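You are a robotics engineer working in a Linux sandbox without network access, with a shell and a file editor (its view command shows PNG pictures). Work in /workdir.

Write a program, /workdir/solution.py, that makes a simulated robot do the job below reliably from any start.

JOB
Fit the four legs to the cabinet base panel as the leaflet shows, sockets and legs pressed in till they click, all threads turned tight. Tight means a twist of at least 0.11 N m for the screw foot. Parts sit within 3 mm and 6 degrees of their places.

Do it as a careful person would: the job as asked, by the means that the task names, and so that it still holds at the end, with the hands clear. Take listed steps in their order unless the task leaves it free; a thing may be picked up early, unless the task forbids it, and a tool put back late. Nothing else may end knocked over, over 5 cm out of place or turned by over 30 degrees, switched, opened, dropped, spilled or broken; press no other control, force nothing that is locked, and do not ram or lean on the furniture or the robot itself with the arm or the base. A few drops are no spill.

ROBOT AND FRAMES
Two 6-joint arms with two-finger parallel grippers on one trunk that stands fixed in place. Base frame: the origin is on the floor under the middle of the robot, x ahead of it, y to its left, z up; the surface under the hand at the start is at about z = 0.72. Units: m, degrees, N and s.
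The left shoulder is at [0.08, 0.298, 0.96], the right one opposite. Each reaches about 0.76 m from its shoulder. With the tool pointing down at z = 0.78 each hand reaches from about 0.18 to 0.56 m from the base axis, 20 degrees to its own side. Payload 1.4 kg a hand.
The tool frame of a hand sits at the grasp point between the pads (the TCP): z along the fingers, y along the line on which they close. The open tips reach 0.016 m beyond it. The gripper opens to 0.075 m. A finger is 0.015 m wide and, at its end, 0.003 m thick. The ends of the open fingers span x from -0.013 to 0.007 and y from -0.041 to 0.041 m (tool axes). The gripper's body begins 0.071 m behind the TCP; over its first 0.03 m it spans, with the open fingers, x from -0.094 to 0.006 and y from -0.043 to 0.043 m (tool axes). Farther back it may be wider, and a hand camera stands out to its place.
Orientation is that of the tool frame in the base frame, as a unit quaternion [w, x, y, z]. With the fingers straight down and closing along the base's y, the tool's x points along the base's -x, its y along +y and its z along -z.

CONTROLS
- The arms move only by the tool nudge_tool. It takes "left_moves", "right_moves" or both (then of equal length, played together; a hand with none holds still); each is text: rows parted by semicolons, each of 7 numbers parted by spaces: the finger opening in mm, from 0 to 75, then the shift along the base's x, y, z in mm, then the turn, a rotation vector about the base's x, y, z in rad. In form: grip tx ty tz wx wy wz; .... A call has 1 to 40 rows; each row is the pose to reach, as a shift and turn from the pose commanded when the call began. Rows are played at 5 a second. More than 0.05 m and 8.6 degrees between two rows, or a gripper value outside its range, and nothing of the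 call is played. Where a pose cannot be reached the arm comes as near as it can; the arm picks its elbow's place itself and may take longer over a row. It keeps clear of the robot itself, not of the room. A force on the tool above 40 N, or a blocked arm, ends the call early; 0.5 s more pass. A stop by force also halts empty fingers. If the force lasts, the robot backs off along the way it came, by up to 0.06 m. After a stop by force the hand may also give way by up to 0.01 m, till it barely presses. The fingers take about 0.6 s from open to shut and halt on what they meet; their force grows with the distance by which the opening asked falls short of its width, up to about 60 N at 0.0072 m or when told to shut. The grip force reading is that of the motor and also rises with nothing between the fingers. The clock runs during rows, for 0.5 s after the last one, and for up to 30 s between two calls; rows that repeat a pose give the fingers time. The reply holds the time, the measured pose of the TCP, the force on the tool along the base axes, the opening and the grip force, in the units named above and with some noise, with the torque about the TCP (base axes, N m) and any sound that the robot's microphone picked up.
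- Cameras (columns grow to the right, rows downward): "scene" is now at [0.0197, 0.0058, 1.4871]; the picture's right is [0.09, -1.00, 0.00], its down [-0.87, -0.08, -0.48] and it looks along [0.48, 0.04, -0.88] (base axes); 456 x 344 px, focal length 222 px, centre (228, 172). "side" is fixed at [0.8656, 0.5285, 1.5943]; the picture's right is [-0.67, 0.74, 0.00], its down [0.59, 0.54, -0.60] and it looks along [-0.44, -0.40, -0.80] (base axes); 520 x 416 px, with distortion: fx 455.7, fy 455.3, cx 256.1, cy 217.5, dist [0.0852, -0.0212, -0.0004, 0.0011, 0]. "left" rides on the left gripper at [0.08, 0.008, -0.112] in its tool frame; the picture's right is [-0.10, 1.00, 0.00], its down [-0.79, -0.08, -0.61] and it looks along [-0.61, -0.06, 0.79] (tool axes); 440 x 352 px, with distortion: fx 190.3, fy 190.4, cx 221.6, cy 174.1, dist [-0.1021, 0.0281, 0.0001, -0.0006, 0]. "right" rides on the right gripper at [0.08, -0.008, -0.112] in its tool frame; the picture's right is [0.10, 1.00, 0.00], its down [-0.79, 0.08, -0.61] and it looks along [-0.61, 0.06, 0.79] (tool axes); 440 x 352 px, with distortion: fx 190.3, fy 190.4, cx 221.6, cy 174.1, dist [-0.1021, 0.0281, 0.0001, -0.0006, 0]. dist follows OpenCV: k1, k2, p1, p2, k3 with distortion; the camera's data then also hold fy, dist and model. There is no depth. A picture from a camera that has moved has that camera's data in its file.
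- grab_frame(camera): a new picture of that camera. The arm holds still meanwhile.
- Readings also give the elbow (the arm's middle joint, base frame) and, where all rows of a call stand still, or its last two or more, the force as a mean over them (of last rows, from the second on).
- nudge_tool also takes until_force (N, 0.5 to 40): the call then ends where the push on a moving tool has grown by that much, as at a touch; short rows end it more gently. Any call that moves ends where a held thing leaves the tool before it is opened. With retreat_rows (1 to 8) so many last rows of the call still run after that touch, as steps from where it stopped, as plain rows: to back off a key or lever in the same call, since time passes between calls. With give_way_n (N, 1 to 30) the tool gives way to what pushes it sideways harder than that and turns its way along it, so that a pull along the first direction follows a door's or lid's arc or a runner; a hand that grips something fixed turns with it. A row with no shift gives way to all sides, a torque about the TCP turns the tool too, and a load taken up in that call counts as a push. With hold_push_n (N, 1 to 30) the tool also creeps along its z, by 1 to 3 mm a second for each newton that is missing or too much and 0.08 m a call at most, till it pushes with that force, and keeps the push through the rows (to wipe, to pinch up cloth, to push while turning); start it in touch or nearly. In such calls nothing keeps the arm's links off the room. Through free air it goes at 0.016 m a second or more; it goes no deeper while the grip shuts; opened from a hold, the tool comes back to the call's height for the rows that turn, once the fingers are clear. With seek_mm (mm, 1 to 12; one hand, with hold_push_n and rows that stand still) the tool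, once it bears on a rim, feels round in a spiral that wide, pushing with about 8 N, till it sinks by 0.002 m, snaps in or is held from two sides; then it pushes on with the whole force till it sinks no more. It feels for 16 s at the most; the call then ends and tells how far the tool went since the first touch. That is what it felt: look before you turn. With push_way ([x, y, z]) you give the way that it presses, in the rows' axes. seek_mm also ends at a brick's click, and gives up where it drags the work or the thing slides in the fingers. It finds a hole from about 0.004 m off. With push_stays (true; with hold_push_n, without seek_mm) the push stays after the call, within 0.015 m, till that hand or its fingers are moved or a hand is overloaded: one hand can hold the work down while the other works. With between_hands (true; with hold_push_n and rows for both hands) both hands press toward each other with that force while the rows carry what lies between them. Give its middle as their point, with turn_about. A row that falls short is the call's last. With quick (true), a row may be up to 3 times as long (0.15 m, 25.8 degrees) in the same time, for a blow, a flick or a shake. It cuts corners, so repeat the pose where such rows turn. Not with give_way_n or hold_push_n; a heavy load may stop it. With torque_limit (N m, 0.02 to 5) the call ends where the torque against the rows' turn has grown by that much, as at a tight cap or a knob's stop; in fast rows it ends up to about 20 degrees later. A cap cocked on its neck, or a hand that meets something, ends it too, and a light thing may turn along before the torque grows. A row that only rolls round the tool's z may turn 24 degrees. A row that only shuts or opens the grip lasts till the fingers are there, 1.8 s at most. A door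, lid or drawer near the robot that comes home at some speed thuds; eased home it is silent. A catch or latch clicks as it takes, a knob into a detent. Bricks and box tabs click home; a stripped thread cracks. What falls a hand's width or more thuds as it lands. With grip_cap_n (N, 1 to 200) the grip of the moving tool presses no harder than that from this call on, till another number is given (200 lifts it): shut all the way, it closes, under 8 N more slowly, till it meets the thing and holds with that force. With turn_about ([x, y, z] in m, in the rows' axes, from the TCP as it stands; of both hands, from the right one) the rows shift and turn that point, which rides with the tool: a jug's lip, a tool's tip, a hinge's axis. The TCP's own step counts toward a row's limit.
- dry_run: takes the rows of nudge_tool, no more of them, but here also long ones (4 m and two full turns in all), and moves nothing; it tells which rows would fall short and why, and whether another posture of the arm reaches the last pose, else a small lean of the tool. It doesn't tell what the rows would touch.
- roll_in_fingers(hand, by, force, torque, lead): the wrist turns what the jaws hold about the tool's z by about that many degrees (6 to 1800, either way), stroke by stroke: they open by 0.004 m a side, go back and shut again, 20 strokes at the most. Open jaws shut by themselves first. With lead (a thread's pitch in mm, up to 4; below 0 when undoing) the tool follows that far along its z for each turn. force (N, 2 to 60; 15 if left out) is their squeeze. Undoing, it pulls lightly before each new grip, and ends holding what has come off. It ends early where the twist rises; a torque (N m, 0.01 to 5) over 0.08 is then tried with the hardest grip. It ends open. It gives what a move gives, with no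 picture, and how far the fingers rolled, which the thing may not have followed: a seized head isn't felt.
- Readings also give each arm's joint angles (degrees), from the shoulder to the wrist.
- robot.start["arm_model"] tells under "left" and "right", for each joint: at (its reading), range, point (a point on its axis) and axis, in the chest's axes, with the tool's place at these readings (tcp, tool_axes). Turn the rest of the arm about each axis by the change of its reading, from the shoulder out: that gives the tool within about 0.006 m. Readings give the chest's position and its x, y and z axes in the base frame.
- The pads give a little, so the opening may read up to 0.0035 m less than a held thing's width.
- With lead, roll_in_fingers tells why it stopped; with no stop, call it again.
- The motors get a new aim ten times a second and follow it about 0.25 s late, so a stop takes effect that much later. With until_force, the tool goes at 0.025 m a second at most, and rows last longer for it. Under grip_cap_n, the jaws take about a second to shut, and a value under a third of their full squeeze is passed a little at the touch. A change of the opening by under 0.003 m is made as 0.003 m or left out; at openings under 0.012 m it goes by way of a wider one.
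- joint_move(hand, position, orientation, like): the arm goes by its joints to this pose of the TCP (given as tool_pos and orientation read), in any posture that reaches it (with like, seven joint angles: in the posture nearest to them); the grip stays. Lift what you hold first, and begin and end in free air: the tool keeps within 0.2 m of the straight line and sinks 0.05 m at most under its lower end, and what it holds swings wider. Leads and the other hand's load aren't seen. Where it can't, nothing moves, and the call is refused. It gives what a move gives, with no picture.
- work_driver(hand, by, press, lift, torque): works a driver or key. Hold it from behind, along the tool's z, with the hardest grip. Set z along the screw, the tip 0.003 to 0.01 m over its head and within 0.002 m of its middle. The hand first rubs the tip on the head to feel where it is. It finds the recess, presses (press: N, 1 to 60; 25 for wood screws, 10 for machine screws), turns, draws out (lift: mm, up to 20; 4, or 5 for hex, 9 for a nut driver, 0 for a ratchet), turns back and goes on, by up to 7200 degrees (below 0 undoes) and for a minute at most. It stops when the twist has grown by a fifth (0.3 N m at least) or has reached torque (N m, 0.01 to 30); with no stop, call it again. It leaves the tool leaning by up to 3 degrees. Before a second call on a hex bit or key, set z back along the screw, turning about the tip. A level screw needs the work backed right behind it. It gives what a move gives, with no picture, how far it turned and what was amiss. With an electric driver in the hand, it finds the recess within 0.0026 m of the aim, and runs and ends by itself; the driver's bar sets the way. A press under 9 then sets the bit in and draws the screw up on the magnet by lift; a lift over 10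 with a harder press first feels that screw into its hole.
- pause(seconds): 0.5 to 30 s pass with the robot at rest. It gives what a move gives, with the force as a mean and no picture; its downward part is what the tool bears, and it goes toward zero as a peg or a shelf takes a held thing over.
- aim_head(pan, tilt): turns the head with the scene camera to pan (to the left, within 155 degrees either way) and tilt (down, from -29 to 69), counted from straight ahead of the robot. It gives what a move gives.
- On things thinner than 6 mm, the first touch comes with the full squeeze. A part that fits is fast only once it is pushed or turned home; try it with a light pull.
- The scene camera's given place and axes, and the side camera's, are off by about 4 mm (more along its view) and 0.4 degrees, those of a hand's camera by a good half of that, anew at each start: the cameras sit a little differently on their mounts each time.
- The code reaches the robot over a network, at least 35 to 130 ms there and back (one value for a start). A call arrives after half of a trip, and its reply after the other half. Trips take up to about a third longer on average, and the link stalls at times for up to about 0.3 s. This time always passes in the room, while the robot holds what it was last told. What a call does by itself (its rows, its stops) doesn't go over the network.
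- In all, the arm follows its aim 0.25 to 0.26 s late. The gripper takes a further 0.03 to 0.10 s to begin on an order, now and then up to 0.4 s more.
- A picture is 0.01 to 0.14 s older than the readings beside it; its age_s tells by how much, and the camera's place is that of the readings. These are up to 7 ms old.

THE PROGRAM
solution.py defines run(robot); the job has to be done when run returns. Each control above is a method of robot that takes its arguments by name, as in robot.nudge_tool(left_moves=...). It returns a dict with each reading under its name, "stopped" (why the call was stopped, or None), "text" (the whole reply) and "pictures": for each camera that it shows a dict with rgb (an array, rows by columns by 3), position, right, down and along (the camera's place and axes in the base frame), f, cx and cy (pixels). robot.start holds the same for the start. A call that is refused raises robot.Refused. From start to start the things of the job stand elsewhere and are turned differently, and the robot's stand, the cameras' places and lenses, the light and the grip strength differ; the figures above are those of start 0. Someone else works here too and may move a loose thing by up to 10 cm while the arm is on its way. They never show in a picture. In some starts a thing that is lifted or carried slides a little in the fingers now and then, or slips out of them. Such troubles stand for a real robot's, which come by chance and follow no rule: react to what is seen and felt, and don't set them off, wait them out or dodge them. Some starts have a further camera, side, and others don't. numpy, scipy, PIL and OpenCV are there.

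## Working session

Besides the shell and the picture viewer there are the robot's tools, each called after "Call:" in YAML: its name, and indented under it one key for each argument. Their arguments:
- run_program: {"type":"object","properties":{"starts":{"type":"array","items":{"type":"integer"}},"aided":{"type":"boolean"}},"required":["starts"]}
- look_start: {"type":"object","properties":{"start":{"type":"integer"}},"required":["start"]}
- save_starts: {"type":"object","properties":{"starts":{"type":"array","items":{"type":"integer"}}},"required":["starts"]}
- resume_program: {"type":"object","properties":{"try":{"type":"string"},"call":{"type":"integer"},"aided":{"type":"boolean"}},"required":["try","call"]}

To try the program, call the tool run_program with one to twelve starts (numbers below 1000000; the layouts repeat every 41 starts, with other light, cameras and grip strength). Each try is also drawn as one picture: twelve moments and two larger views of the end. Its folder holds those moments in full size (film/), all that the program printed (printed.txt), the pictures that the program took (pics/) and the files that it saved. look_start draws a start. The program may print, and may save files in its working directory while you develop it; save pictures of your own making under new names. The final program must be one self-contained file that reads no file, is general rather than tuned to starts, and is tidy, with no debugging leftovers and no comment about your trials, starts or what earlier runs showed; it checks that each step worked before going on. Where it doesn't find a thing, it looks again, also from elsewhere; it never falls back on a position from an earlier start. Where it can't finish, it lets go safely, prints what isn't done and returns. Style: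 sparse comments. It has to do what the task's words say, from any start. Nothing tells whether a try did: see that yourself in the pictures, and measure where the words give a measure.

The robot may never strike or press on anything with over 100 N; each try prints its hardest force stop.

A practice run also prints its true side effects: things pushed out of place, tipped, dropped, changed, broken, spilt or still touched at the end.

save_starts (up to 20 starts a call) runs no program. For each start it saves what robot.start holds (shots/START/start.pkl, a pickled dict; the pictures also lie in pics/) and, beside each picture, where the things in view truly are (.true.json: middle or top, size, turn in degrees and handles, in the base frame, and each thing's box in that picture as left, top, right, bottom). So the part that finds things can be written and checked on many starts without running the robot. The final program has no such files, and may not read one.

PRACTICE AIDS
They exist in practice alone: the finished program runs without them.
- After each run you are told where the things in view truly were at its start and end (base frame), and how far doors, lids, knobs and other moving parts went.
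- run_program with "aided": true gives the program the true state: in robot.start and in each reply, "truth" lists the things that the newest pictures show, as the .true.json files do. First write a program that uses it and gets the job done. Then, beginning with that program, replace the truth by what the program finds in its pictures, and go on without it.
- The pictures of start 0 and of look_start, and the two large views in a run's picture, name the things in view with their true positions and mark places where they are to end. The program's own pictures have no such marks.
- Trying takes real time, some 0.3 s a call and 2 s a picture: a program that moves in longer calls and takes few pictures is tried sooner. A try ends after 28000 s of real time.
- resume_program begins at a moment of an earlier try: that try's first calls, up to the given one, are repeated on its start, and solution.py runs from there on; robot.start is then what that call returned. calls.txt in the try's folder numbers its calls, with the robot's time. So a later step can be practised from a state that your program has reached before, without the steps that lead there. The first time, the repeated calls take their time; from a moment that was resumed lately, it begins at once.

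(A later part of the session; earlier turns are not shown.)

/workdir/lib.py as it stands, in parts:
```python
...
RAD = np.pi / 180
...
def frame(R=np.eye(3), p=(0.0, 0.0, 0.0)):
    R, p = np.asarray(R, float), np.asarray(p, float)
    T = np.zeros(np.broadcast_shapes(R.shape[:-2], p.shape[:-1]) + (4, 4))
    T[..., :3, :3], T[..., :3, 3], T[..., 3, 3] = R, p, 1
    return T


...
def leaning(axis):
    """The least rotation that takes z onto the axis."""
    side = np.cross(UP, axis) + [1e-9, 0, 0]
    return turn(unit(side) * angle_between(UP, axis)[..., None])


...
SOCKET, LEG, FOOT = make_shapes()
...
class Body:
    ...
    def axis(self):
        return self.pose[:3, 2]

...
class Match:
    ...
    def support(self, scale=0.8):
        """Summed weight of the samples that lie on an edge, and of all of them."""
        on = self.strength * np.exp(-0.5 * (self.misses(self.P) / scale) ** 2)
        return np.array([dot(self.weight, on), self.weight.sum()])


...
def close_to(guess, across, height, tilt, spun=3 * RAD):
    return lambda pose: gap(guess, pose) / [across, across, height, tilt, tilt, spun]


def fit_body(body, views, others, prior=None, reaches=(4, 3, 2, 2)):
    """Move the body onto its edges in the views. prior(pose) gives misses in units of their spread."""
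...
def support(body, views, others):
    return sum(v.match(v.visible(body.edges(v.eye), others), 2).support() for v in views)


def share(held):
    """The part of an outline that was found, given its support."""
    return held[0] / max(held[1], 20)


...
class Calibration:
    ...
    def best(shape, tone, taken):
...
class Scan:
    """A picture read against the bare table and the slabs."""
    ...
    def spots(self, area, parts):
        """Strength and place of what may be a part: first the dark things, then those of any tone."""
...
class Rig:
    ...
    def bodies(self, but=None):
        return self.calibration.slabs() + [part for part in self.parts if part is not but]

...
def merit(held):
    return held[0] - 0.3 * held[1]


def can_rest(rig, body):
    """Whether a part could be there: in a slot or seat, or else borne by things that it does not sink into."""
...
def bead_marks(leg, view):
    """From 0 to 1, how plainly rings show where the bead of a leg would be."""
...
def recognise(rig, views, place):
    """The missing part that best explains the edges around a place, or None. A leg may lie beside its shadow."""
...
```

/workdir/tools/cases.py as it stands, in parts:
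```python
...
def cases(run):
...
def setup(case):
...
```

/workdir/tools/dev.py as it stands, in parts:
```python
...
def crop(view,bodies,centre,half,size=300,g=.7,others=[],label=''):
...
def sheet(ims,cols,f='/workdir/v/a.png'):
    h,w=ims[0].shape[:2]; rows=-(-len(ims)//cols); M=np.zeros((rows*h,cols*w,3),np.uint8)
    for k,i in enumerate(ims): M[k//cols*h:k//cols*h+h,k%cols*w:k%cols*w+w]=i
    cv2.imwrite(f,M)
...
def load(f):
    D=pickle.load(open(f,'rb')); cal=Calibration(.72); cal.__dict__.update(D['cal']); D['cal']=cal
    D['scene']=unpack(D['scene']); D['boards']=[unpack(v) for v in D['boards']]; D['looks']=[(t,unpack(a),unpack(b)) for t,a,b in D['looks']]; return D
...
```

Call:
run_program:
  starts: [84,85,87,89,90,92,94,99,102,104,108,109]
  aided: true

```text
start 84: the program ran to its end; ended at 83 s after 37 calls; force stops 0; side effects: none; picture: runs/019_start84/film.png
truly, at the start (base frame, m): cabinet base panel middle [0.423, -0.08, 0.729], turned 180.0 degrees; leg socket middle [0.347, 0.266, 0.739], turned -43.0 degrees; leg socket middle [0.539, 0.15, 0.743], turned -172.0 degrees; leg socket middle [0.493, -0.282, 0.756], turned -171.0 degrees; leg socket middle [0.356, -0.236, 0.738], turned 25.0 degrees; cabinet leg middle [0.456, 0.498, 0.736], turned -154.0 degrees; cabinet leg middle [0.507, 0.387, 0.767], turned -2.0 degrees; cabinet leg middle [0.52, -0.456, 0.767], turned -171.0 degrees; cabinet leg middle [0.441, -0.468, 0.767], turned -171.0 degrees; screw foot middle [0.425, 0.301, 0.744], turned -2.0 degrees; screw foot middle [0.505, 0.299, 0.744], turned -2.0 degrees; screw foot middle [0.572, -0.358, 0.737], turned -118.0 degrees; screw foot middle [0.428, -0.381, 0.744], turned -171.0 degrees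; pine parts board middle [0.465, 0.3, 0.733], turned -2.0 degrees; brown parts board middle [0.467, -0.375, 0.733], turned -171.0 degrees; cabinet leaflet middle [0.759, -0.048, 0.853], turned -89.0 degrees
truly, at the end (base frame, m): cabinet base panel middle [0.423, -0.08, 0.729], turned 180.0 degrees; leg socket middle [0.347, 0.266, 0.739], turned -43.0 degrees; leg socket middle [0.539, 0.15, 0.743], turned -172.0 degrees; leg socket middle [0.493, -0.282, 0.756], turned -171.0 degrees; leg socket middle [0.356, -0.236, 0.738], turned 25.0 degrees; cabinet leg middle [0.456, 0.498, 0.736], turned -154.0 degrees; cabinet leg middle [0.507, 0.387, 0.767], turned -2.0 degrees; cabinet leg middle [0.52, -0.456, 0.767], turned -171.0 degrees; cabinet leg middle [0.441, -0.468, 0.767], turned -171.0 degrees; screw foot middle [0.425, 0.301, 0.744], turned -2.0 degrees; screw foot middle [0.505, 0.299, 0.744], turned -2.0 degrees; screw foot middle [0.572, -0.358, 0.737], turned -118.0 degrees; screw foot middle [0.428, -0.381, 0.744], turned -171.0 degrees; blue plug middle [0.33, 0.738, 0.738], turned 180.0 degrees; green plug middle [0.37, 0.738, 0.738], turned -180.0 degrees; blue plug middle [0.18, 0.738, 0.738], turned -180.0 degrees

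start 85: the program ran to its end; ended at 77 s after 36 calls; force stops 0; side effects: none; picture: runs/019_start85/film.png
truly, at the start (base frame, m): cabinet base panel middle [0.489, -0.052, 0.729], turned -89.0 degrees; leg socket middle [0.34, 0.268, 0.738], turned -86.0 degrees; leg socket middle [0.491, 0.245, 0.756], turned -5.0 degrees; leg socket middle [0.512, -0.242, 0.752], turned 152.0 degrees; leg socket middle [0.435, -0.157, 0.757], turned -12.0 degrees; cabinet leg middle [0.427, 0.428, 0.767], turned -5.0 degrees; cabinet leg middle [0.507, 0.421, 0.767], turned -5.0 degrees; cabinet leg middle [0.508, -0.485, 0.767], turned -179.0 degrees; cabinet leg middle [0.281, -0.477, 0.736], turned 79.0 degrees; screw foot middle [0.419, 0.34, 0.744], turned -5.0 degrees; screw foot middle [0.564, 0.315, 0.737], turned -102.0 degrees; screw foot middle [0.507, -0.397, 0.744], turned -179.0 degrees; screw foot middle [0.427, -0.398, 0.744], turned -179.0 degrees; pine parts board middle [0.459, 0.337, 0.733], turned -5.0 degrees; brown parts board middle [0.467, -0.398, 0.733], turned -180.0 degrees; cabinet leaflet middle [0.746, -0.016, 0.853], turned -97.0 degrees
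truly, at the end (base frame, m): cabinet base panel middle [0.489, -0.052, 0.729], turned -89.0 degrees; leg socket middle [0.34, 0.268, 0.738], turned -86.0 degrees; leg socket middle [0.491, 0.245, 0.756], turned -5.0 degrees; leg socket middle [0.512, -0.242, 0.752], turned 152.0 degrees; leg socket middle [0.435, -0.157, 0.757], turned -12.0 degrees; cabinet leg middle [0.427, 0.428, 0.767], turned -5.0 degrees; cabinet leg middle [0.507, 0.421, 0.767], turned -5.0 degrees; cabinet leg middle [0.508, -0.485, 0.767], turned -179.0 degrees; cabinet leg middle [0.281, -0.477, 0.736], turned 79.0 degrees; screw foot middle [0.419, 0.34, 0.744], turned -5.0 degrees; screw foot middle [0.564, 0.315, 0.737], turned -102.0 degrees; screw foot middle [0.507, -0.397, 0.744], turned -179.0 degrees; screw foot middle [0.427, -0.398, 0.744], turned -179.0 degrees; lighting board middle [0.485, 0.765, 0.767], turned 180.0 degrees; pine parts board middle [0.459, 0.337, 0.733], turned -5.0 degrees

start 87: the program ran to its end; ended at 75 s after 34 calls; force stops 0; side effects: none; picture: runs/019_start87/film.png
truly, at the start (base frame, m): cabinet base panel middle [0.49, -0.05, 0.729], turned -90.0 degrees; leg socket middle [0.329, 0.221, 0.739], turned -134.0 degrees; leg socket middle [0.505, 0.207, 0.756], turned 0.0 degrees; leg socket middle [0.534, -0.253, 0.753], turned -15.0 degrees; leg socket middle [0.438, -0.178, 0.757], turned -100.0 degrees; cabinet leg middle [0.337, 0.376, 0.736], turned 91.0 degrees; cabinet leg middle [0.505, 0.383, 0.767], turned 0.0 degrees; cabinet leg middle [0.505, -0.483, 0.767], turned 180.0 degrees; cabinet leg middle [0.425, -0.483, 0.767], turned 180.0 degrees; screw foot middle [0.425, 0.295, 0.744], turned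 0.0 degrees; screw foot middle [0.505, 0.295, 0.744], turned 0.0 degrees; screw foot middle [0.566, -0.381, 0.737], turned 16.0 degrees; screw foot middle [0.425, -0.395, 0.744], turned 180.0 degrees; brown parts board middle [0.465, -0.395, 0.733], turned 180.0 degrees; pine parts board middle [0.465, 0.295, 0.733], turned 0.0 degrees
truly, at the end (base frame, m): cabinet base panel middle [0.49, -0.05, 0.729], turned -90.0 degrees; leg socket middle [0.329, 0.221, 0.739], turned -134.0 degrees; leg socket middle [0.505, 0.207, 0.756], turned 0.0 degrees; leg socket middle [0.534, -0.253, 0.753], turned -15.0 degrees; leg socket middle [0.438, -0.178, 0.757], turned -100.0 degrees; cabinet leg middle [0.337, 0.376, 0.736], turned 91.0 degrees; cabinet leg middle [0.505, 0.383, 0.767], turned 0.0 degrees; cabinet leg middle [0.505, -0.483, 0.767], turned 180.0 degrees; cabinet leg middle [0.425, -0.483, 0.767], turned 180.0 degrees; screw foot middle [0.425, 0.295, 0.744], turned 0.0 degrees; screw foot middle [0.505, 0.295, 0.744], turned 0.0 degrees; screw foot middle [0.566, -0.381, 0.737], turned 16.0 degrees; screw foot middle [0.425, -0.395, 0.744], turned 180.0 degrees; blue plug middle [0.33, 0.738, 0.738], turned 180.0 degrees; green plug middle [0.37, 0.738, 0.738], turned -180.0 degrees; blue plug middle [0.18, 0.738, 0.738], turned -180.0 degrees

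start 89: the program ran to its end; ended at 77 s after 35 calls; force stops 0; side effects: none; picture: runs/019_start89/film.png
truly, at the start (base frame, m): cabinet base panel middle [0.491, -0.043, 0.729], turned -90.0 degrees; leg socket middle [0.341, 0.213, 0.739], turned -179.0 degrees; leg socket middle [0.505, 0.207, 0.756], turned 0.0 degrees; leg socket middle [0.493, -0.302, 0.756], turned 179.0 degrees; leg socket middle [0.347, -0.156, 0.738], turned 154.0 degrees; cabinet leg middle [0.425, 0.383, 0.767], turned 0.0 degrees; cabinet leg middle [0.505, 0.383, 0.767], turned 0.0 degrees; cabinet leg middle [0.489, -0.478, 0.767], turned 179.0 degrees; cabinet leg middle [0.488, -0.591, 0.736], turned 162.0 degrees; screw foot middle [0.425, 0.295, 0.744], turned 0.0 degrees; screw foot middle [0.571, 0.298, 0.737], turned 14.0 degrees; screw foot middle [0.375, -0.546, 0.737], turned -154.0 degrees; screw foot middle [0.411, -0.389, 0.744], turned 179.0 degrees; pine parts board middle [0.465, 0.295, 0.733], turned 0.0 degrees; brown parts board middle [0.451, -0.389, 0.733], turned 179.0 degrees
truly, at the end (base frame, m): cabinet base panel middle [0.491, -0.043, 0.729], turned -90.0 degrees; leg socket middle [0.341, 0.213, 0.739], turned -179.0 degrees; leg socket middle [0.505, 0.207, 0.756], turned 0.0 degrees; leg socket middle [0.493, -0.302, 0.756], turned 179.0 degrees; leg socket middle [0.347, -0.156, 0.738], turned 154.0 degrees; cabinet leg middle [0.425, 0.383, 0.767], turned 0.0 degrees; cabinet leg middle [0.505, 0.383, 0.767], turned 0.0 degrees; cabinet leg middle [0.489, -0.478, 0.767], turned 179.0 degrees; cabinet leg middle [0.488, -0.591, 0.736], turned 162.0 degrees; screw foot middle [0.425, 0.295, 0.744], turned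 0.0 degrees; screw foot middle [0.571, 0.298, 0.737], turned 14.0 degrees; screw foot middle [0.375, -0.546, 0.737], turned -154.0 degrees; screw foot middle [0.411, -0.389, 0.744], turned 179.0 degrees; lighting board middle [0.485, 0.765, 0.767], turned 180.0 degrees; blue plug middle [0.33, 0.738, 0.738], turned 180.0 degrees; green lead middle [0.415, 0.827, 0.735]

start 90: the program ran to its end; ended at 66 s after 34 calls; force stops 0; side effects: none; picture: runs/019_start90/film.png
truly, at the start (base frame, m): cabinet base panel middle [0.49, -0.05, 0.729], turned -90.0 degrees; leg socket middle [0.331, 0.265, 0.739], turned -30.0 degrees; leg socket middle [0.505, 0.207, 0.756], turned 0.0 degrees; leg socket middle [0.505, -0.307, 0.756], turned -180.0 degrees; leg socket middle [0.402, -0.241, 0.748], turned 15.0 degrees; cabinet leg middle [0.425, 0.383, 0.767], turned 0.0 degrees; cabinet leg middle [0.505, 0.383, 0.767], turned 0.0 degrees; cabinet leg middle [0.423, -0.57, 0.736], turned -2.0 degrees; cabinet leg middle [0.425, -0.483, 0.767], turned -180.0 degrees; screw foot middle [0.425, 0.295, 0.744], turned 0.0 degrees; screw foot middle [0.505, 0.295, 0.744], turned 0.0 degrees; screw foot middle [0.505, -0.395, 0.744], turned -180.0 degrees; screw foot middle [0.425, -0.395, 0.744], turned -180.0 degrees; brown parts board middle [0.465, -0.395, 0.733], turned -180.0 degrees; pine parts board middle [0.465, 0.295, 0.733], turned 0.0 degrees
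truly, at the end (base frame, m): cabinet base panel middle [0.49, -0.05, 0.729], turned -90.0 degrees; leg socket middle [0.331, 0.265, 0.739], turned -30.0 degrees; leg socket middle [0.505, 0.207, 0.756], turned 0.0 degrees; leg socket middle [0.505, -0.307, 0.756], turned -180.0 degrees; leg socket middle [0.402, -0.241, 0.748], turned 15.0 degrees; cabinet leg middle [0.425, 0.383, 0.767], turned 0.0 degrees; cabinet leg middle [0.505, 0.383, 0.767], turned 0.0 degrees; cabinet leg middle [0.423, -0.57, 0.736], turned -2.0 degrees; cabinet leg middle [0.425, -0.483, 0.767], turned -180.0 degrees; screw foot middle [0.425, 0.295, 0.744], turned 0.0 degrees; screw foot middle [0.505, 0.295, 0.744], turned 0.0 degrees; screw foot middle [0.505, -0.395, 0.744], turned -180.0 degrees; screw foot middle [0.425, -0.395, 0.744], turned -180.0 degrees; lighting board middle [0.485, 0.765, 0.767], turned 180.0 degrees; green plug middle [0.46, 0.738, 0.738], turned 180.0 degrees; black plug middle [0.5, 0.738, 0.738], turned -180.0 degrees

start 92: the program ran to its end; ended at 70 s after 34 calls; force stops 0; side effects: none; picture: runs/019_start92/film.png
truly, at the start (base frame, m): cabinet base panel middle [0.54, -0.05, 0.729], turned -90.0 degrees; leg socket middle [0.41, 0.154, 0.738], turned -91.0 degrees; leg socket middle [0.601, 0.15, 0.746], turned 85.0 degrees; leg socket middle [0.537, -0.308, 0.756], turned -178.0 degrees; leg socket middle [0.458, -0.202, 0.757], turned 140.0 degrees; cabinet leg middle [0.283, 0.276, 0.736], turned 90.0 degrees; cabinet leg middle [0.555, 0.383, 0.767], turned 0.0 degrees; cabinet leg middle [0.542, -0.484, 0.767], turned -178.0 degrees; cabinet leg middle [0.462, -0.486, 0.767], turned -178.0 degrees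; screw foot middle [0.475, 0.295, 0.744], turned 0.0 degrees; screw foot middle [0.625, 0.294, 0.737], turned -100.0 degrees; screw foot middle [0.539, -0.396, 0.744], turned -178.0 degrees; screw foot middle [0.459, -0.398, 0.744], turned -178.0 degrees; pine parts board middle [0.515, 0.295, 0.733], turned 0.0 degrees; brown parts board middle [0.499, -0.397, 0.733], turned -178.0 degrees
truly, at the end (base frame, m): cabinet base panel middle [0.54, -0.05, 0.729], turned -90.0 degrees; leg socket middle [0.41, 0.154, 0.738], turned -91.0 degrees; leg socket middle [0.601, 0.15, 0.746], turned 85.0 degrees; leg socket middle [0.537, -0.308, 0.756], turned -178.0 degrees; leg socket middle [0.458, -0.202, 0.757], turned 140.0 degrees; cabinet leg middle [0.283, 0.276, 0.736], turned 90.0 degrees; cabinet leg middle [0.555, 0.383, 0.767], turned 0.0 degrees; cabinet leg middle [0.542, -0.484, 0.767], turned -178.0 degrees; cabinet leg middle [0.462, -0.486, 0.767], turned -178.0 degrees; screw foot middle [0.475, 0.295, 0.744], turned 0.0 degrees; screw foot middle [0.625, 0.294, 0.737], turned -100.0 degrees; screw foot middle [0.539, -0.396, 0.744], turned -178.0 degrees; screw foot middle [0.459, -0.398, 0.744], turned -178.0 degrees; blue plug middle [0.38, 0.738, 0.738], turned 180.0 degrees; green plug middle [0.42, 0.738, 0.738], turned -180.0 degrees; green plug middle [0.51, 0.738, 0.738], turned 180.0 degrees

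start 94: the program ran to its end; ended at 73 s after 34 calls; force stops 0; side effects: none; picture: runs/019_start94/film.png
truly, at the start (base frame, m): cabinet base panel middle [0.547, -0.1, 0.729], turned -88.0 degrees; leg socket middle [0.409, 0.153, 0.743], turned -50.0 degrees; leg socket middle [0.555, 0.157, 0.756], turned 0.0 degrees; leg socket middle [0.555, -0.357, 0.756], turned -180.0 degrees; leg socket middle [0.391, -0.309, 0.739], turned 161.0 degrees; cabinet leg middle [0.475, 0.333, 0.767], turned 0.0 degrees; cabinet leg middle [0.46, 0.419, 0.736], turned 25.0 degrees; cabinet leg middle [0.555, -0.533, 0.767], turned -180.0 degrees; cabinet leg middle [0.475, -0.533, 0.767], turned -180.0 degrees; screw foot middle [0.475, 0.245, 0.744], turned 0.0 degrees; screw foot middle [0.555, 0.245, 0.744], turned 0.0 degrees; screw foot middle [0.638, -0.427, 0.737], turned -155.0 degrees; screw foot middle [0.475, -0.445, 0.744], turned 180.0 degrees; blue plug middle [0.38, 0.688, 0.738], turned 180.0 degrees; green plug middle [0.42, 0.688, 0.738], turned -180.0 degrees; green plug middle [0.51, 0.688, 0.738], turned 180.0 degrees
truly, at the end (base frame, m): cabinet base panel middle [0.547, -0.1, 0.729], turned -88.0 degrees; leg socket middle [0.409, 0.153, 0.743], turned -50.0 degrees; leg socket middle [0.555, 0.157, 0.756], turned 0.0 degrees; leg socket middle [0.555, -0.357, 0.756], turned -180.0 degrees; leg socket middle [0.391, -0.309, 0.739], turned 161.0 degrees; cabinet leg middle [0.475, 0.333, 0.767], turned 0.0 degrees; cabinet leg middle [0.46, 0.419, 0.736], turned 25.0 degrees; cabinet leg middle [0.555, -0.533, 0.767], turned -180.0 degrees; cabinet leg middle [0.475, -0.533, 0.767], turned -180.0 degrees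; screw foot middle [0.475, 0.245, 0.744], turned 0.0 degrees; screw foot middle [0.555, 0.245, 0.744], turned 0.0 degrees; screw foot middle [0.638, -0.427, 0.737], turned -155.0 degrees; screw foot middle [0.475, -0.445, 0.744], turned 180.0 degrees; blue lead middle [0.305, 0.793, 0.735]; lighting board middle [0.535, 0.715, 0.767], turned 180.0 degrees; green lead middle [0.465, 0.777, 0.735]

start 99: the program ran to its end; ended at 70 s after 34 calls; force stops 0; side effects: none; picture: runs/019_start99/film.png
truly, at the start (base frame, m): cabinet base panel middle [0.54, -0.1, 0.729], turned -90.0 degrees; leg socket middle [0.386, 0.169, 0.739], turned -169.0 degrees; leg socket middle [0.555, 0.157, 0.756], turned 0.0 degrees; leg socket middle [0.582, -0.348, 0.756], turned -175.0 degrees; leg socket middle [0.394, -0.317, 0.739], turned 136.0 degrees; cabinet leg middle [0.368, 0.387, 0.736], turned 72.0 degrees; cabinet leg middle [0.555, 0.333, 0.767], turned 0.0 degrees; cabinet leg middle [0.596, -0.523, 0.767], turned -175.0 degrees; cabinet leg middle [0.516, -0.53, 0.767], turned -175.0 degrees; screw foot middle [0.475, 0.245, 0.744], turned 0.0 degrees; screw foot middle [0.555, 0.245, 0.744], turned 0.0 degrees; screw foot middle [0.589, -0.436, 0.744], turned -175.0 degrees; screw foot middle [0.509, -0.442, 0.744], turned -175.0 degrees; blue plug middle [0.23, 0.688, 0.738], turned -180.0 degrees; blue plug middle [0.38, 0.688, 0.738], turned 180.0 degrees; brown parts board middle [0.549, -0.439, 0.733], turned -175.0 degrees
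truly, at the end (base frame, m): cabinet base panel middle [0.54, -0.1, 0.729], turned -90.0 degrees; leg socket middle [0.386, 0.169, 0.739], turned -169.0 degrees; leg socket middle [0.555, 0.157, 0.756], turned 0.0 degrees; leg socket middle [0.582, -0.348, 0.756], turned -175.0 degrees; leg socket middle [0.394, -0.317, 0.739], turned 136.0 degrees; cabinet leg middle [0.368, 0.387, 0.736], turned 72.0 degrees; cabinet leg middle [0.555, 0.333, 0.767], turned 0.0 degrees; cabinet leg middle [0.596, -0.523, 0.767], turned -175.0 degrees; cabinet leg middle [0.516, -0.53, 0.767], turned -175.0 degrees; screw foot middle [0.475, 0.245, 0.744], turned 0.0 degrees; screw foot middle [0.555, 0.245, 0.744], turned 0.0 degrees; screw foot middle [0.589, -0.436, 0.744], turned -175.0 degrees; screw foot middle [0.509, -0.442, 0.744], turned -175.0 degrees; lighting board middle [0.535, 0.715, 0.767], turned 180.0 degrees; blue lead middle [0.305, 0.793, 0.735]; pine parts board middle [0.515, 0.245, 0.733], turned 0.0 degrees

start 102: the program ran to its end; ended at 90 s after 37 calls; force stops 0; side effects: none; picture: runs/019_start102/film.png
truly, at the start (base frame, m): cabinet base panel middle [0.473, -0.145, 0.729], turned 86.0 degrees; leg socket middle [0.348, 0.154, 0.739], turned 165.0 degrees; leg socket middle [0.505, 0.107, 0.756], turned 0.0 degrees; leg socket middle [0.531, -0.405, 0.756], turned -173.0 degrees; leg socket middle [0.424, -0.305, 0.757], turned 74.0 degrees; cabinet leg middle [0.425, 0.283, 0.767], turned 0.0 degrees; cabinet leg middle [0.593, 0.358, 0.736], turned -171.0 degrees; cabinet leg middle [0.552, -0.58, 0.767], turned -173.0 degrees; cabinet leg middle [0.473, -0.59, 0.767], turned -173.0 degrees; screw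 foot middle [0.425, 0.195, 0.744], turned 0.0 degrees; screw foot middle [0.571, 0.238, 0.737], turned -128.0 degrees; screw foot middle [0.542, -0.493, 0.744], turned -173.0 degrees; screw foot middle [0.462, -0.502, 0.744], turned -173.0 degrees; pine parts board middle [0.465, 0.195, 0.733], turned 0.0 degrees; brown parts board middle [0.502, -0.497, 0.733], turned -173.0 degrees; cabinet leaflet middle [0.741, -0.2, 0.853], turned -85.0 degrees
truly, at the end (base frame, m): cabinet base panel middle [0.473, -0.145, 0.729], turned 86.0 degrees; leg socket middle [0.348, 0.154, 0.739], turned 165.0 degrees; leg socket middle [0.505, 0.107, 0.756], turned 0.0 degrees; leg socket middle [0.531, -0.405, 0.756], turned -173.0 degrees; leg socket middle [0.424, -0.305, 0.757], turned 74.0 degrees; cabinet leg middle [0.425, 0.283, 0.767], turned 0.0 degrees; cabinet leg middle [0.593, 0.358, 0.736], turned -171.0 degrees; cabinet leg middle [0.552, -0.58, 0.767], turned -173.0 degrees; cabinet leg middle [0.473, -0.59, 0.767], turned -173.0 degrees; screw foot middle [0.425, 0.195, 0.744], turned 0.0 degrees; screw foot middle [0.571, 0.238, 0.737], turned -128.0 degrees; screw foot middle [0.542, -0.493, 0.744], turned -173.0 degrees; screw foot middle [0.462, -0.502, 0.744], turned -173.0 degrees; pine parts board middle [0.465, 0.195, 0.733], turned 0.0 degrees; lighting board middle [0.485, 0.665, 0.767], turned 180.0 degrees; green plug middle [0.37, 0.638, 0.738], turned -180.0 degrees

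start 104: the program ran to its end; ended at 82 s after 37 calls; force stops 0; side effects: none; picture: runs/019_start104/film.png
truly, at the start (base frame, m): cabinet base panel middle [0.482, -0.155, 0.729], turned -89.0 degrees; leg socket middle [0.338, 0.074, 0.739], turned 80.0 degrees; leg socket middle [0.505, 0.107, 0.756], turned 0.0 degrees; leg socket middle [0.493, -0.411, 0.756], turned -178.0 degrees; leg socket middle [0.425, -0.296, 0.757], turned 91.0 degrees; cabinet leg middle [0.425, 0.283, 0.767], turned 0.0 degrees; cabinet leg middle [0.609, 0.324, 0.736], turned -25.0 degrees; cabinet leg middle [0.499, -0.587, 0.767], turned -178.0 degrees; cabinet leg middle [0.419, -0.59, 0.767], turned -178.0 degrees; screw foot middle [0.425, 0.195, 0.744], turned 0.0 degrees; screw foot middle [0.505, 0.195, 0.744], turned 0.0 degrees; screw foot middle [0.562, -0.48, 0.737], turned -32.0 degrees; screw foot middle [0.416, -0.502, 0.744], turned -178.0 degrees; blue plug middle [0.33, 0.638, 0.738], turned 180.0 degrees; green plug middle [0.37, 0.638, 0.738], turned -180.0 degrees; blue plug middle [0.18, 0.638, 0.738], turned -180.0 degrees
truly, at the end (base frame, m): cabinet base panel middle [0.482, -0.155, 0.729], turned -89.0 degrees; leg socket middle [0.338, 0.074, 0.739], turned 80.0 degrees; leg socket middle [0.505, 0.107, 0.756], turned 0.0 degrees; leg socket middle [0.493, -0.411, 0.756], turned -178.0 degrees; leg socket middle [0.425, -0.296, 0.757], turned 91.0 degrees; cabinet leg middle [0.425, 0.283, 0.767], turned 0.0 degrees; cabinet leg middle [0.609, 0.324, 0.736], turned -25.0 degrees; cabinet leg middle [0.499, -0.587, 0.767], turned -178.0 degrees; cabinet leg middle [0.419, -0.59, 0.767], turned -178.0 degrees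; screw foot middle [0.425, 0.195, 0.744], turned 0.0 degrees; screw foot middle [0.505, 0.195, 0.744], turned 0.0 degrees; screw foot middle [0.562, -0.48, 0.737], turned -32.0 degrees; screw foot middle [0.416, -0.502, 0.744], turned -178.0 degrees; pine parts board middle [0.465, 0.195, 0.733], turned 0.0 degrees; lighting board middle [0.485, 0.665, 0.767], turned 180.0 degrees; green plug middle [0.37, 0.638, 0.738], turned -180.0 degrees

start 108: the program ran to its end; ended at 68 s after 35 calls; force stops 0; side effects: none; picture: runs/019_start108/film.png
truly, at the start (base frame, m): cabinet base panel middle [0.49, -0.1, 0.729], turned -90.0 degrees; leg socket middle [0.34, 0.097, 0.739], turned 76.0 degrees; leg socket middle [0.574, 0.126, 0.738], turned 82.0 degrees; leg socket middle [0.543, -0.307, 0.754], turned 131.0 degrees; leg socket middle [0.348, -0.256, 0.739], turned 80.0 degrees; cabinet leg middle [0.425, 0.333, 0.767], turned 0.0 degrees; cabinet leg middle [0.505, 0.333, 0.767], turned 0.0 degrees; cabinet leg middle [0.505, -0.533, 0.767], turned 180.0 degrees; cabinet leg middle [0.312, -0.574, 0.736], turned -73.0 degrees; screw foot middle [0.425, 0.245, 0.744], turned 0.0 degrees; screw foot middle [0.505, 0.245, 0.744], turned 0.0 degrees; screw foot middle [0.505, -0.445, 0.744], turned 180.0 degrees; screw foot middle [0.425, -0.445, 0.744], turned 180.0 degrees; brown parts board middle [0.465, -0.445, 0.733], turned 180.0 degrees; blue plug middle [0.33, 0.688, 0.738], turned 180.0 degrees; pine parts board middle [0.465, 0.245, 0.733], turned 0.0 degrees
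truly, at the end (base frame, m): cabinet base panel middle [0.49, -0.1, 0.729], turned -90.0 degrees; leg socket middle [0.34, 0.097, 0.739], turned 76.0 degrees; leg socket middle [0.574, 0.126, 0.738], turned 82.0 degrees; leg socket middle [0.543, -0.307, 0.754], turned 131.0 degrees; leg socket middle [0.348, -0.256, 0.739], turned 80.0 degrees; cabinet leg middle [0.425, 0.333, 0.767], turned 0.0 degrees; cabinet leg middle [0.505, 0.333, 0.767], turned 0.0 degrees; cabinet leg middle [0.505, -0.533, 0.767], turned 180.0 degrees; cabinet leg middle [0.312, -0.574, 0.736], turned -73.0 degrees; screw foot middle [0.425, 0.245, 0.744], turned 0.0 degrees; screw foot middle [0.505, 0.245, 0.744], turned 0.0 degrees; screw foot middle [0.505, -0.445, 0.744], turned 180.0 degrees; screw foot middle [0.425, -0.445, 0.744], turned 180.0 degrees; cabinet leaflet middle [0.749, -0.122, 0.853], turned -84.0 degrees; pine parts board middle [0.465, 0.245, 0.733], turned 0.0 degrees; brown parts board middle [0.465, -0.445, 0.733], turned 180.0 degrees

start 109: the program ran to its end; ended at 76 s after 36 calls; force stops 0; side effects: none; picture: runs/019_start109/film.png
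truly, at the start (base frame, m): cabinet base panel middle [0.49, -0.05, 0.729], turned -90.0 degrees; leg socket middle [0.338, 0.182, 0.739], turned 42.0 degrees; leg socket middle [0.505, 0.207, 0.756], turned 0.0 degrees; leg socket middle [0.491, -0.295, 0.756], turned -175.0 degrees; leg socket middle [0.344, -0.283, 0.739], turned -81.0 degrees; cabinet leg middle [0.483, 0.478, 0.736], turned 172.0 degrees; cabinet leg middle [0.505, 0.383, 0.767], turned 0.0 degrees; cabinet leg middle [0.505, -0.47, 0.767], turned -175.0 degrees; cabinet leg middle [0.425, -0.476, 0.767], turned -175.0 degrees; screw foot middle [0.425, 0.295, 0.744], turned 0.0 degrees; screw foot middle [0.572, 0.319, 0.737], turned 118.0 degrees; screw foot middle [0.498, -0.382, 0.744], turned -175.0 degrees; screw foot middle [0.418, -0.389, 0.744], turned -175.0 degrees; blue plug middle [0.33, 0.738, 0.738], turned 180.0 degrees; green plug middle [0.37, 0.738, 0.738], turned -180.0 degrees; lighting board middle [0.485, 0.765, 0.767], turned -180.0 degrees
truly, at the end (base frame, m): cabinet base panel middle [0.49, -0.05, 0.729], turned -90.0 degrees; leg socket middle [0.338, 0.182, 0.739], turned 42.0 degrees; leg socket middle [0.505, 0.207, 0.756], turned 0.0 degrees; leg socket middle [0.491, -0.295, 0.756], turned -175.0 degrees; leg socket middle [0.344, -0.283, 0.739], turned -81.0 degrees; cabinet leg middle [0.483, 0.478, 0.736], turned 172.0 degrees; cabinet leg middle [0.505, 0.383, 0.767], turned 0.0 degrees; cabinet leg middle [0.505, -0.47, 0.767], turned -175.0 degrees; cabinet leg middle [0.425, -0.476, 0.767], turned -175.0 degrees; screw foot middle [0.425, 0.295, 0.744], turned 0.0 degrees; screw foot middle [0.572, 0.319, 0.737], turned 118.0 degrees; screw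 foot middle [0.498, -0.382, 0.744], turned -175.0 degrees; screw foot middle [0.418, -0.389, 0.744], turned -175.0 degrees; lighting board middle [0.485, 0.765, 0.767], turned -180.0 degrees; green plug middle [0.46, 0.738, 0.738], turned 180.0 degrees; black plug middle [0.5, 0.738, 0.738], turned -180.0 degrees
```

```bash
cd /workdir; grep -h -E "^.* LEG |places|spots" runs/019_*/dev.txt | sed -E "s/'size.*rank/rank/; s/'name': 'cabinet leg', //" | cut -c1-170 | grep -v "places"; grep -h places runs/019_*/dev.txt | awk '{printf "%s ", $5}'
cat > tools/legset.py <<'E'
from cases import *
def build():
    out=[]
    for run in sorted(os.path.basename(f) for f in glob.glob('/workdir/runs/019_*'))+['018_start55','018_start75','018_start76','018_start77','016_start23','016_start33']+sorted(os.path.basename(f) for f in glob.glob('/workdir/runs/02[0-9]_*')):
        seen={}
        for c in cases(run):
            k=tuple(np.round(c[2][:2]/.04)); seen[k]=seen.get(k,0)+1
            if seen[k]>2 or len(c[1])<2: continue
            rig,views,place,true=setup(c)
            legs=[x for x in true if x[0] is LEG and x[2]['tilt']>80]
            if legs or not true: out.append((c,legs[0][1:] if legs else None))
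    return out
if __name__=='__main__':
    S=build(); pickle.dump(S,open('/workdir/v/legset.pkl','wb'))
    print(sum(s[1] is not None for s in S),sum(s[1] is None for s in S))
    ims=[]
    for c,t in S:
        if t and c[0].startswith('019'):
            rig,views,place,true=setup(c)
            for v in views: ims.append(crop(v,[],t[0],.065,172,g=.8,label=f'{c[0][-8:]}'))
    sheet(ims,9)
E
cd tools; python3 legset.py
```

```text
13 30s spots [(5.4, [0.343, 0.158]), (4.8, [0.423, -0.289]), (2.8, [0.582, 0.241]), (2.7, [0.567, 0.354]), (2.5, [0.704, -0.392]), (2.2, [0.351, 0.294]), (2.0, [0.635, -0
13 30s LEG {'centre': [0.593, 0.358, 0.736], rank [3]
13 28s spots [(5.3, [0.332, 0.082]), (5.1, [0.42, -0.284]), (3.9, [0.592, 0.319]), (3.1, [0.563, -0.461]), (1.7, [0.208, -0.657]), (1.4, [0.345, 0.289]), (1.3, [0.586, 0.
13 28s LEG {'centre': [0.609, 0.324, 0.736], rank [2]
13 30s spots [(5.5, [0.327, 0.105]), (5.2, [0.331, -0.243]), (4.0, [0.288, -0.56]), (3.7, [0.575, 0.131]), (2.9, [0.557, -0.301]), (1.6, [0.34, 0.343]), (1.4, [0.594, 0.0
13 30s LEG {'centre': [0.312, -0.574, 0.736], rank [2]
13 28s spots [(5.5, [0.325, 0.174]), (5.4, [0.324, -0.284]), (4.0, [0.47, 0.455]), (3.1, [0.584, 0.17]), (2.9, [0.573, 0.312]), (1.8, [0.347, 0.58]), (1.6, [0.279, 0.578]
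13 28s LEG {'centre': [0.483, 0.478, 0.736], rank [2]
13 30s spots [(5.5, [0.337, 0.269]), (4.6, [0.347, -0.224]), (4.0, [0.541, 0.148]), (3.2, [0.424, 0.484]), (3.0, [0.579, -0.346]), (1.7, [0.229, -0.039]), (1.6, [0.286, 0
13 30s LEG {'centre': [0.456, 0.498, 0.736], rank [3]
13 29s spots [(5.6, [0.318, 0.265]), (5.0, [0.426, -0.148]), (4.9, [0.259, -0.463]), (3.1, [0.507, -0.233]), (3.0, [0.559, 0.316]), (2.2, [0.28, 0.589]), (2.0, [0.352, 0.
13 29s LEG {'centre': [0.281, -0.477, 0.736], rank [2]
13 30s spots [(5.7, [0.322, 0.22]), (5.2, [0.438, -0.172]), (5.2, [0.318, 0.368]), (3.3, [0.641, 0.223]), (2.7, [0.579, -0.372]), (2.5, [0.556, -0.253]), (1.9, [0.305, 0.
13 30s LEG {'centre': [0.337, 0.376, 0.736], rank [2]
13 28s spots [(5.3, [0.333, 0.21]), (5.1, [0.332, -0.154]), (4.4, [0.361, -0.541]), (3.2, [0.435, -0.575]), (2.9, [0.571, 0.298]), (1.6, [0.603, 0.151]), (1.6, [0.362, 0.
13 28s LEG {'centre': [0.488, -0.591, 0.736], rank [3]
13 29s spots [(5.6, [0.336, 0.261]), (4.0, [0.426, -0.555]), (2.4, [0.409, -0.235]), (2.0, [0.241, 0.586]), (1.7, [0.447, 0.587]), (1.7, [0.361, 0.585]), (1.5, [0.604, -0
13 29s LEG {'centre': [0.423, -0.57, 0.736], rank [1]
13 30s spots [(5.5, [0.254, 0.277]), (4.9, [0.443, -0.197]), (4.6, [0.392, 0.149]), (3.1, [0.601, 0.152]), (2.8, [0.621, 0.291]), (1.6, [0.392, 0.585]), (1.6, [0.337, 0.5
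13 30s LEG {'centre': [0.283, 0.276, 0.736], rank [0]
13 30s spots [(5.3, [0.38, -0.297]), (4.6, [0.393, 0.159]), (4.3, [0.634, -0.416]), (2.8, [0.463, 0.415]), (1.8, [0.342, 0.542]), (1.6, [0.263, 0.544]), (1.6, [0.415, 0.5
13 30s LEG {'centre': [0.46, 0.419, 0.736], rank [3]
13 29s spots [(5.2, [0.383, -0.317]), (5.2, [0.369, 0.16]), (4.3, [0.339, 0.378]), (2.0, [0.257, 0.53]), (1.7, [0.355, 0.53]), (1.6, [0.495, 0.528]), (1.5, [0.585, 0.528]
13 29s LEG {'centre': [0.368, 0.387, 0.736], rank [2]
lsf llsff lsff llsf llff lff lsf llsff lff llsf llsf lff lsff llf llsf lsf llsff lsff lf llsff lsff llsf llsff llsff 29 68
```

View /workdir/v/a.png

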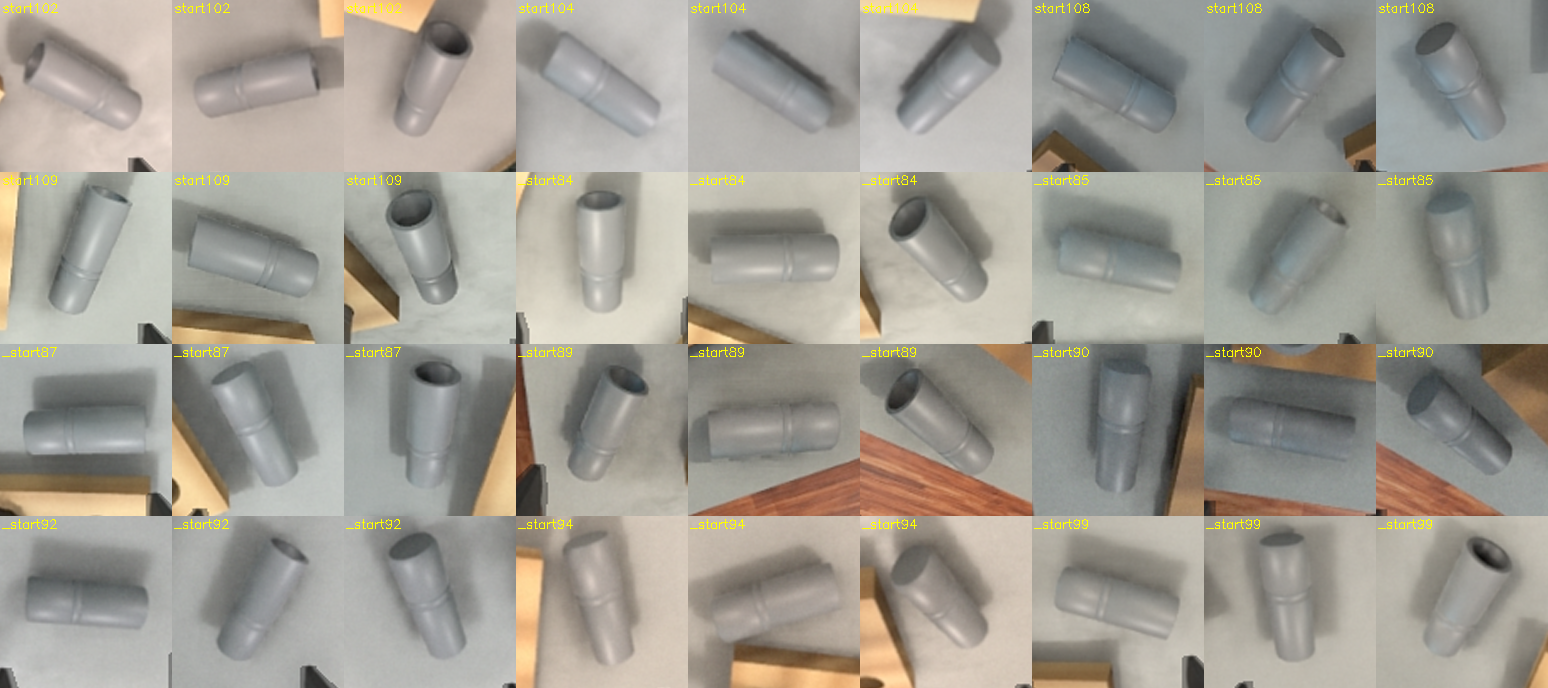

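```bash
cd /workdir/tools; cat > t29.py <<'E'
from legset import *
S=pickle.load(open('/workdir/v/legset.pkl','rb'))
def true_leg(t,views,others):
    c,info=t; best=None
    for flip in (0,180):
        a=(info['yaw']+flip)*RAD; R=leaning(np.array([np.cos(a),np.sin(a),0]))
        for z in (0,):
            b=Body(LEG,frame(R,c-R@LEG.middle)); h=fit_body(b,views,others,close_to(b.pose,.002,.002,1*RAD),(3,2,2))
            m=merit(h)+12*sum(bead_marks(b,v) for v in views)
            if best is None or m>best[0]: best=(m,b)
    return best[1]
def f(s):
    c,t=s; rig,views,place,true=setup(c); others=rig.bodies()
    dark,odd=Scan(views[0],rig.calibration).spots(rig.area,rig.parts)
    place2=next((spot for _,spot in dark+odd if np.linalg.norm(spot-place)<0.04),place)
    b=true_leg(t,views,others)
    txt=f"{c[0][-8:]} {c[1][0]} off {np.linalg.norm((place2-t[0])[:2])*1000:.0f} d {((b.middle-t[0])*1000).round(1)} sh {[round(float(share(support(b,[v],others))),2) for v in views]} bead {[round(float(bead_marks(b,v)),1) for v in views]} rest {can_rest(rig,b)}"
    r=recognise(rig,views[:2],place2)
    txt+=f" -> {None if r is None else (r.shape.name,((r.middle-b.middle)*1000).round(0),round(float(r.axis@b.axis),2))}"
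    return txt,b.pose
if __name__=='__main__':
    from multiprocessing import Pool
    P=[s for s in S if s[1]]
    R=Pool(2).map(f,P)
    for r in R: print(r[0])
    pickle.dump({(s[0][0],s[0][1][0]):r[1] for s,r in zip(P,R)},open('/workdir/v/legtrue.pkl','wb'))
E
time OMP_NUM_THREADS=1 python3 t29.py
```

```text
start102 16 off 48 d [ 0.9 -1.4 -0.6] sh [0.74, 0.77, 0.75] bead [1.0, 1.0, 1.0] rest True -> ('leg', array([-0.,  0.,  0.]), 1.0)
start104 16 off 14 d [-0.4 -1.  -0.2] sh [0.79, 0.8, 0.76] bead [1.0, 1.0, 1.0] rest True -> ('leg', array([ 0., -0.,  0.]), 1.0)
start108 15 off 27 d [ 1.7 -0.3  0.5] sh [0.91, 0.6, 0.57] bead [1.0, 1.0, 1.0] rest True -> ('leg', array([ 0., -0., -1.]), 1.0)
start109 16 off 20 d [-3.  -1.  -0.2] sh [0.79, 0.76, 0.82] bead [1.0, 1.0, 1.0] rest True -> ('leg', array([-0., -0.,  0.]), 1.0)
_start84 16 off 49 d [-1.2 -1.2 -0.9] sh [0.75, 0.66, 0.82] bead [1.0, 1.0, 1.0] rest True -> None
_start85 15 off 25 d [2.  0.  1.4] sh [0.8, 0.45, 0.54] bead [1.0, 0.6, 1.0] rest True -> ('leg', array([ 1., -0., -1.]), 1.0)
_start87 16 off 23 d [-0.3 -0.8  0.7] sh [0.79, 0.67, 0.66] bead [1.0, 1.0, 1.0] rest True -> ('leg', array([ 0., -0., -0.]), 1.0)
_start89 15 off 49 d [-2.2  0.9  0.2] sh [0.7, 0.65, 0.8] bead [1.0, 1.0, 1.0] rest True -> None
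_start90 15 off 40 d [ 0.2  1.1 -0.1] sh [0.73, 0.76, 0.71] bead [1.0, 1.0, 1.0] rest True -> ('leg', array([-0., 25.,  5.]), 1.0)
_start92 16 off 20 d [-0.2 -1.1  1.9] sh [0.79, 0.47, 0.74] bead [1.0, 1.0, 1.0] rest True -> ('leg', array([ 1., -0., -1.]), 1.0)
_start94 16 off 14 d [ 0.5 -0.8  0.7] sh [0.62, 0.53, 0.69] bead [1.0, 1.0, 1.0] rest True -> None
_start99 16 off 25 d [ 0.2 -1.2  0.5] sh [0.81, 0.6, 0.7] bead [1.0, 1.0, 0.4] rest True -> None
_start55 25 off 36 d [-1.6  2.8  2.1] sh [0.41, 0.44] bead [1.0, 1.0] rest True -> None
_start55 36 off 35 d [0.5 1.3 1. ] sh [0.4, 0.45] bead [0.4, 0.2] rest True -> None
_start55 465 off 45 d [-3.6  3.5  2. ] sh [0.61, 0.42, 0.57] bead [0.9, 1.0, 0.3] rest True -> ('leg', array([-0.,  0., -1.]), 1.0)
_start55 485 off 23 d [ 0.5 -0.5 -0.3] sh [0.02, 0.07] bead [0.0, 0.9] rest True -> None
_start55 491 off 25 d [0.3 0.4 0.9] sh [0.09, 0.02] bead [0.9, 0.0] rest True -> None
_start55 739 off 28 d [ 1.4 -0.2 -0.6] sh [0.07, 0.07, 0.02] bead [0.9, 1.0, 0.0] rest True -> None
_start55 757 off 53 d [-0.3 -0.5  0.1] sh [0.08, 0.0, 0.06] bead [1.0, 0.5, 0.4] rest True -> ('leg', array([-4.,  3., -0.]), 0.11)
_start75 25 off 77 d [ 0.1  0.6 -0.1] sh [0.14, 0.21] bead [1.0, 0.7] rest False -> ('socket', array([-76.,   9.,   7.]), 0.69)
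_start75 245 off 32 d [ 1.8  0.1 -1. ] sh [0.17, 0.12, 0.19] bead [1.0, 1.0, 1.0] rest False -> ('leg', array([-3.,  0.,  0.]), -0.06)
_start76 24 off 49 d [ 1.1 -1.7 -0.5] sh [0.81, 0.65, 0.7] bead [1.0, 1.0, 1.0] rest True -> ('leg', array([-0., -0.,  0.]), 1.0)
_start76 166 off 20 d [0.2 1.3 0.8] sh [0.04, 0.07] bead [0.7, 0.2] rest True -> None
_start76 172 off 21 d [-0.2  1.4  0.5] sh [0.05, 0.06] bead [0.3, 0.2] rest True -> None
_start76 178 off 19 d [0.2 1.4 0.6] sh [0.05, 0.05] bead [0.2, 1.0] rest True -> None
_start77 25 off 28 d [-0.2 -0.  -0.4] sh [0.82, 0.45, 0.7] bead [1.0, 1.0, 1.0] rest True -> ('leg', array([-1., -1.,  2.]), 1.0)
_start23 35 off 56 d [1.8 1.3 0.4] sh [0.82, 0.81] bead [1.0, 1.0] rest True -> None
_start23 71 off 18 d [ 2.1  1.2 -0.4] sh [0.79, 0.81, 0.73] bead [1.0, 1.0, 1.0] rest True -> ('leg', array([0., 0., 0.]), 1.0)
_start33 28 off 34 d [ 1.9  1.1 -0.3] sh [0.39, 0.32, 0.23] bead [0.2, 1.0, 1.0] rest True -> ('leg', array([ 5.,  2., -0.]), 1.0)
real	1m37.501s
user	3m1.914s
sys	0m7.918s
```

```bash
cd /workdir/tools; cat > t29.py <<'E'
from legset import *
S=pickle.load(open('/workdir/v/legset.pkl','rb'))
def worth(b,views,others): return merit(support(b,views,others))+12*sum(bead_marks(b,v) for v in views)
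def true_leg(t,views,others):
    c,info=t; L=[]
    for a in np.arange(0,360,5)*RAD:
        R=leaning(np.array([np.cos(a),np.sin(a),0])); L.append(Body(LEG,frame(R,c-R@LEG.middle)))
    L=sorted(L,key=lambda b:-merit(support(b,views,others)))[:8]
    for b in L: fit_body(b,views,others,close_to(b.pose,.002,.002,2*RAD),(4,3,2,2))
    return max(L,key=lambda b:worth(b,views,others))
def f(s):
    c,t=s; rig,views,place,true=setup(c); others=rig.bodies()
    b=true_leg(t,views,others)
    return [crop(v,[b],t[0],.06,130,g=.8,label=f'{c[0][-3:]} {c[1][0]}') for v in views[:2]],b.pose
if __name__=='__main__':
    from multiprocessing import Pool
    P=[s for s in S if s[1]]
    R=Pool(2).map(f,P)
    sheet([i for r in R for i in r[0]],12)
    pickle.dump({(s[0][0],s[0][1][0]):r[1] for s,r in zip(P,R)},open('/workdir/v/legtrue.pkl','wb'))
E
time OMP_NUM_THREADS=1 python3 t29.py
```

```text
real	0m13.716s
user	0m24.853s
sys	0m0.148s
```

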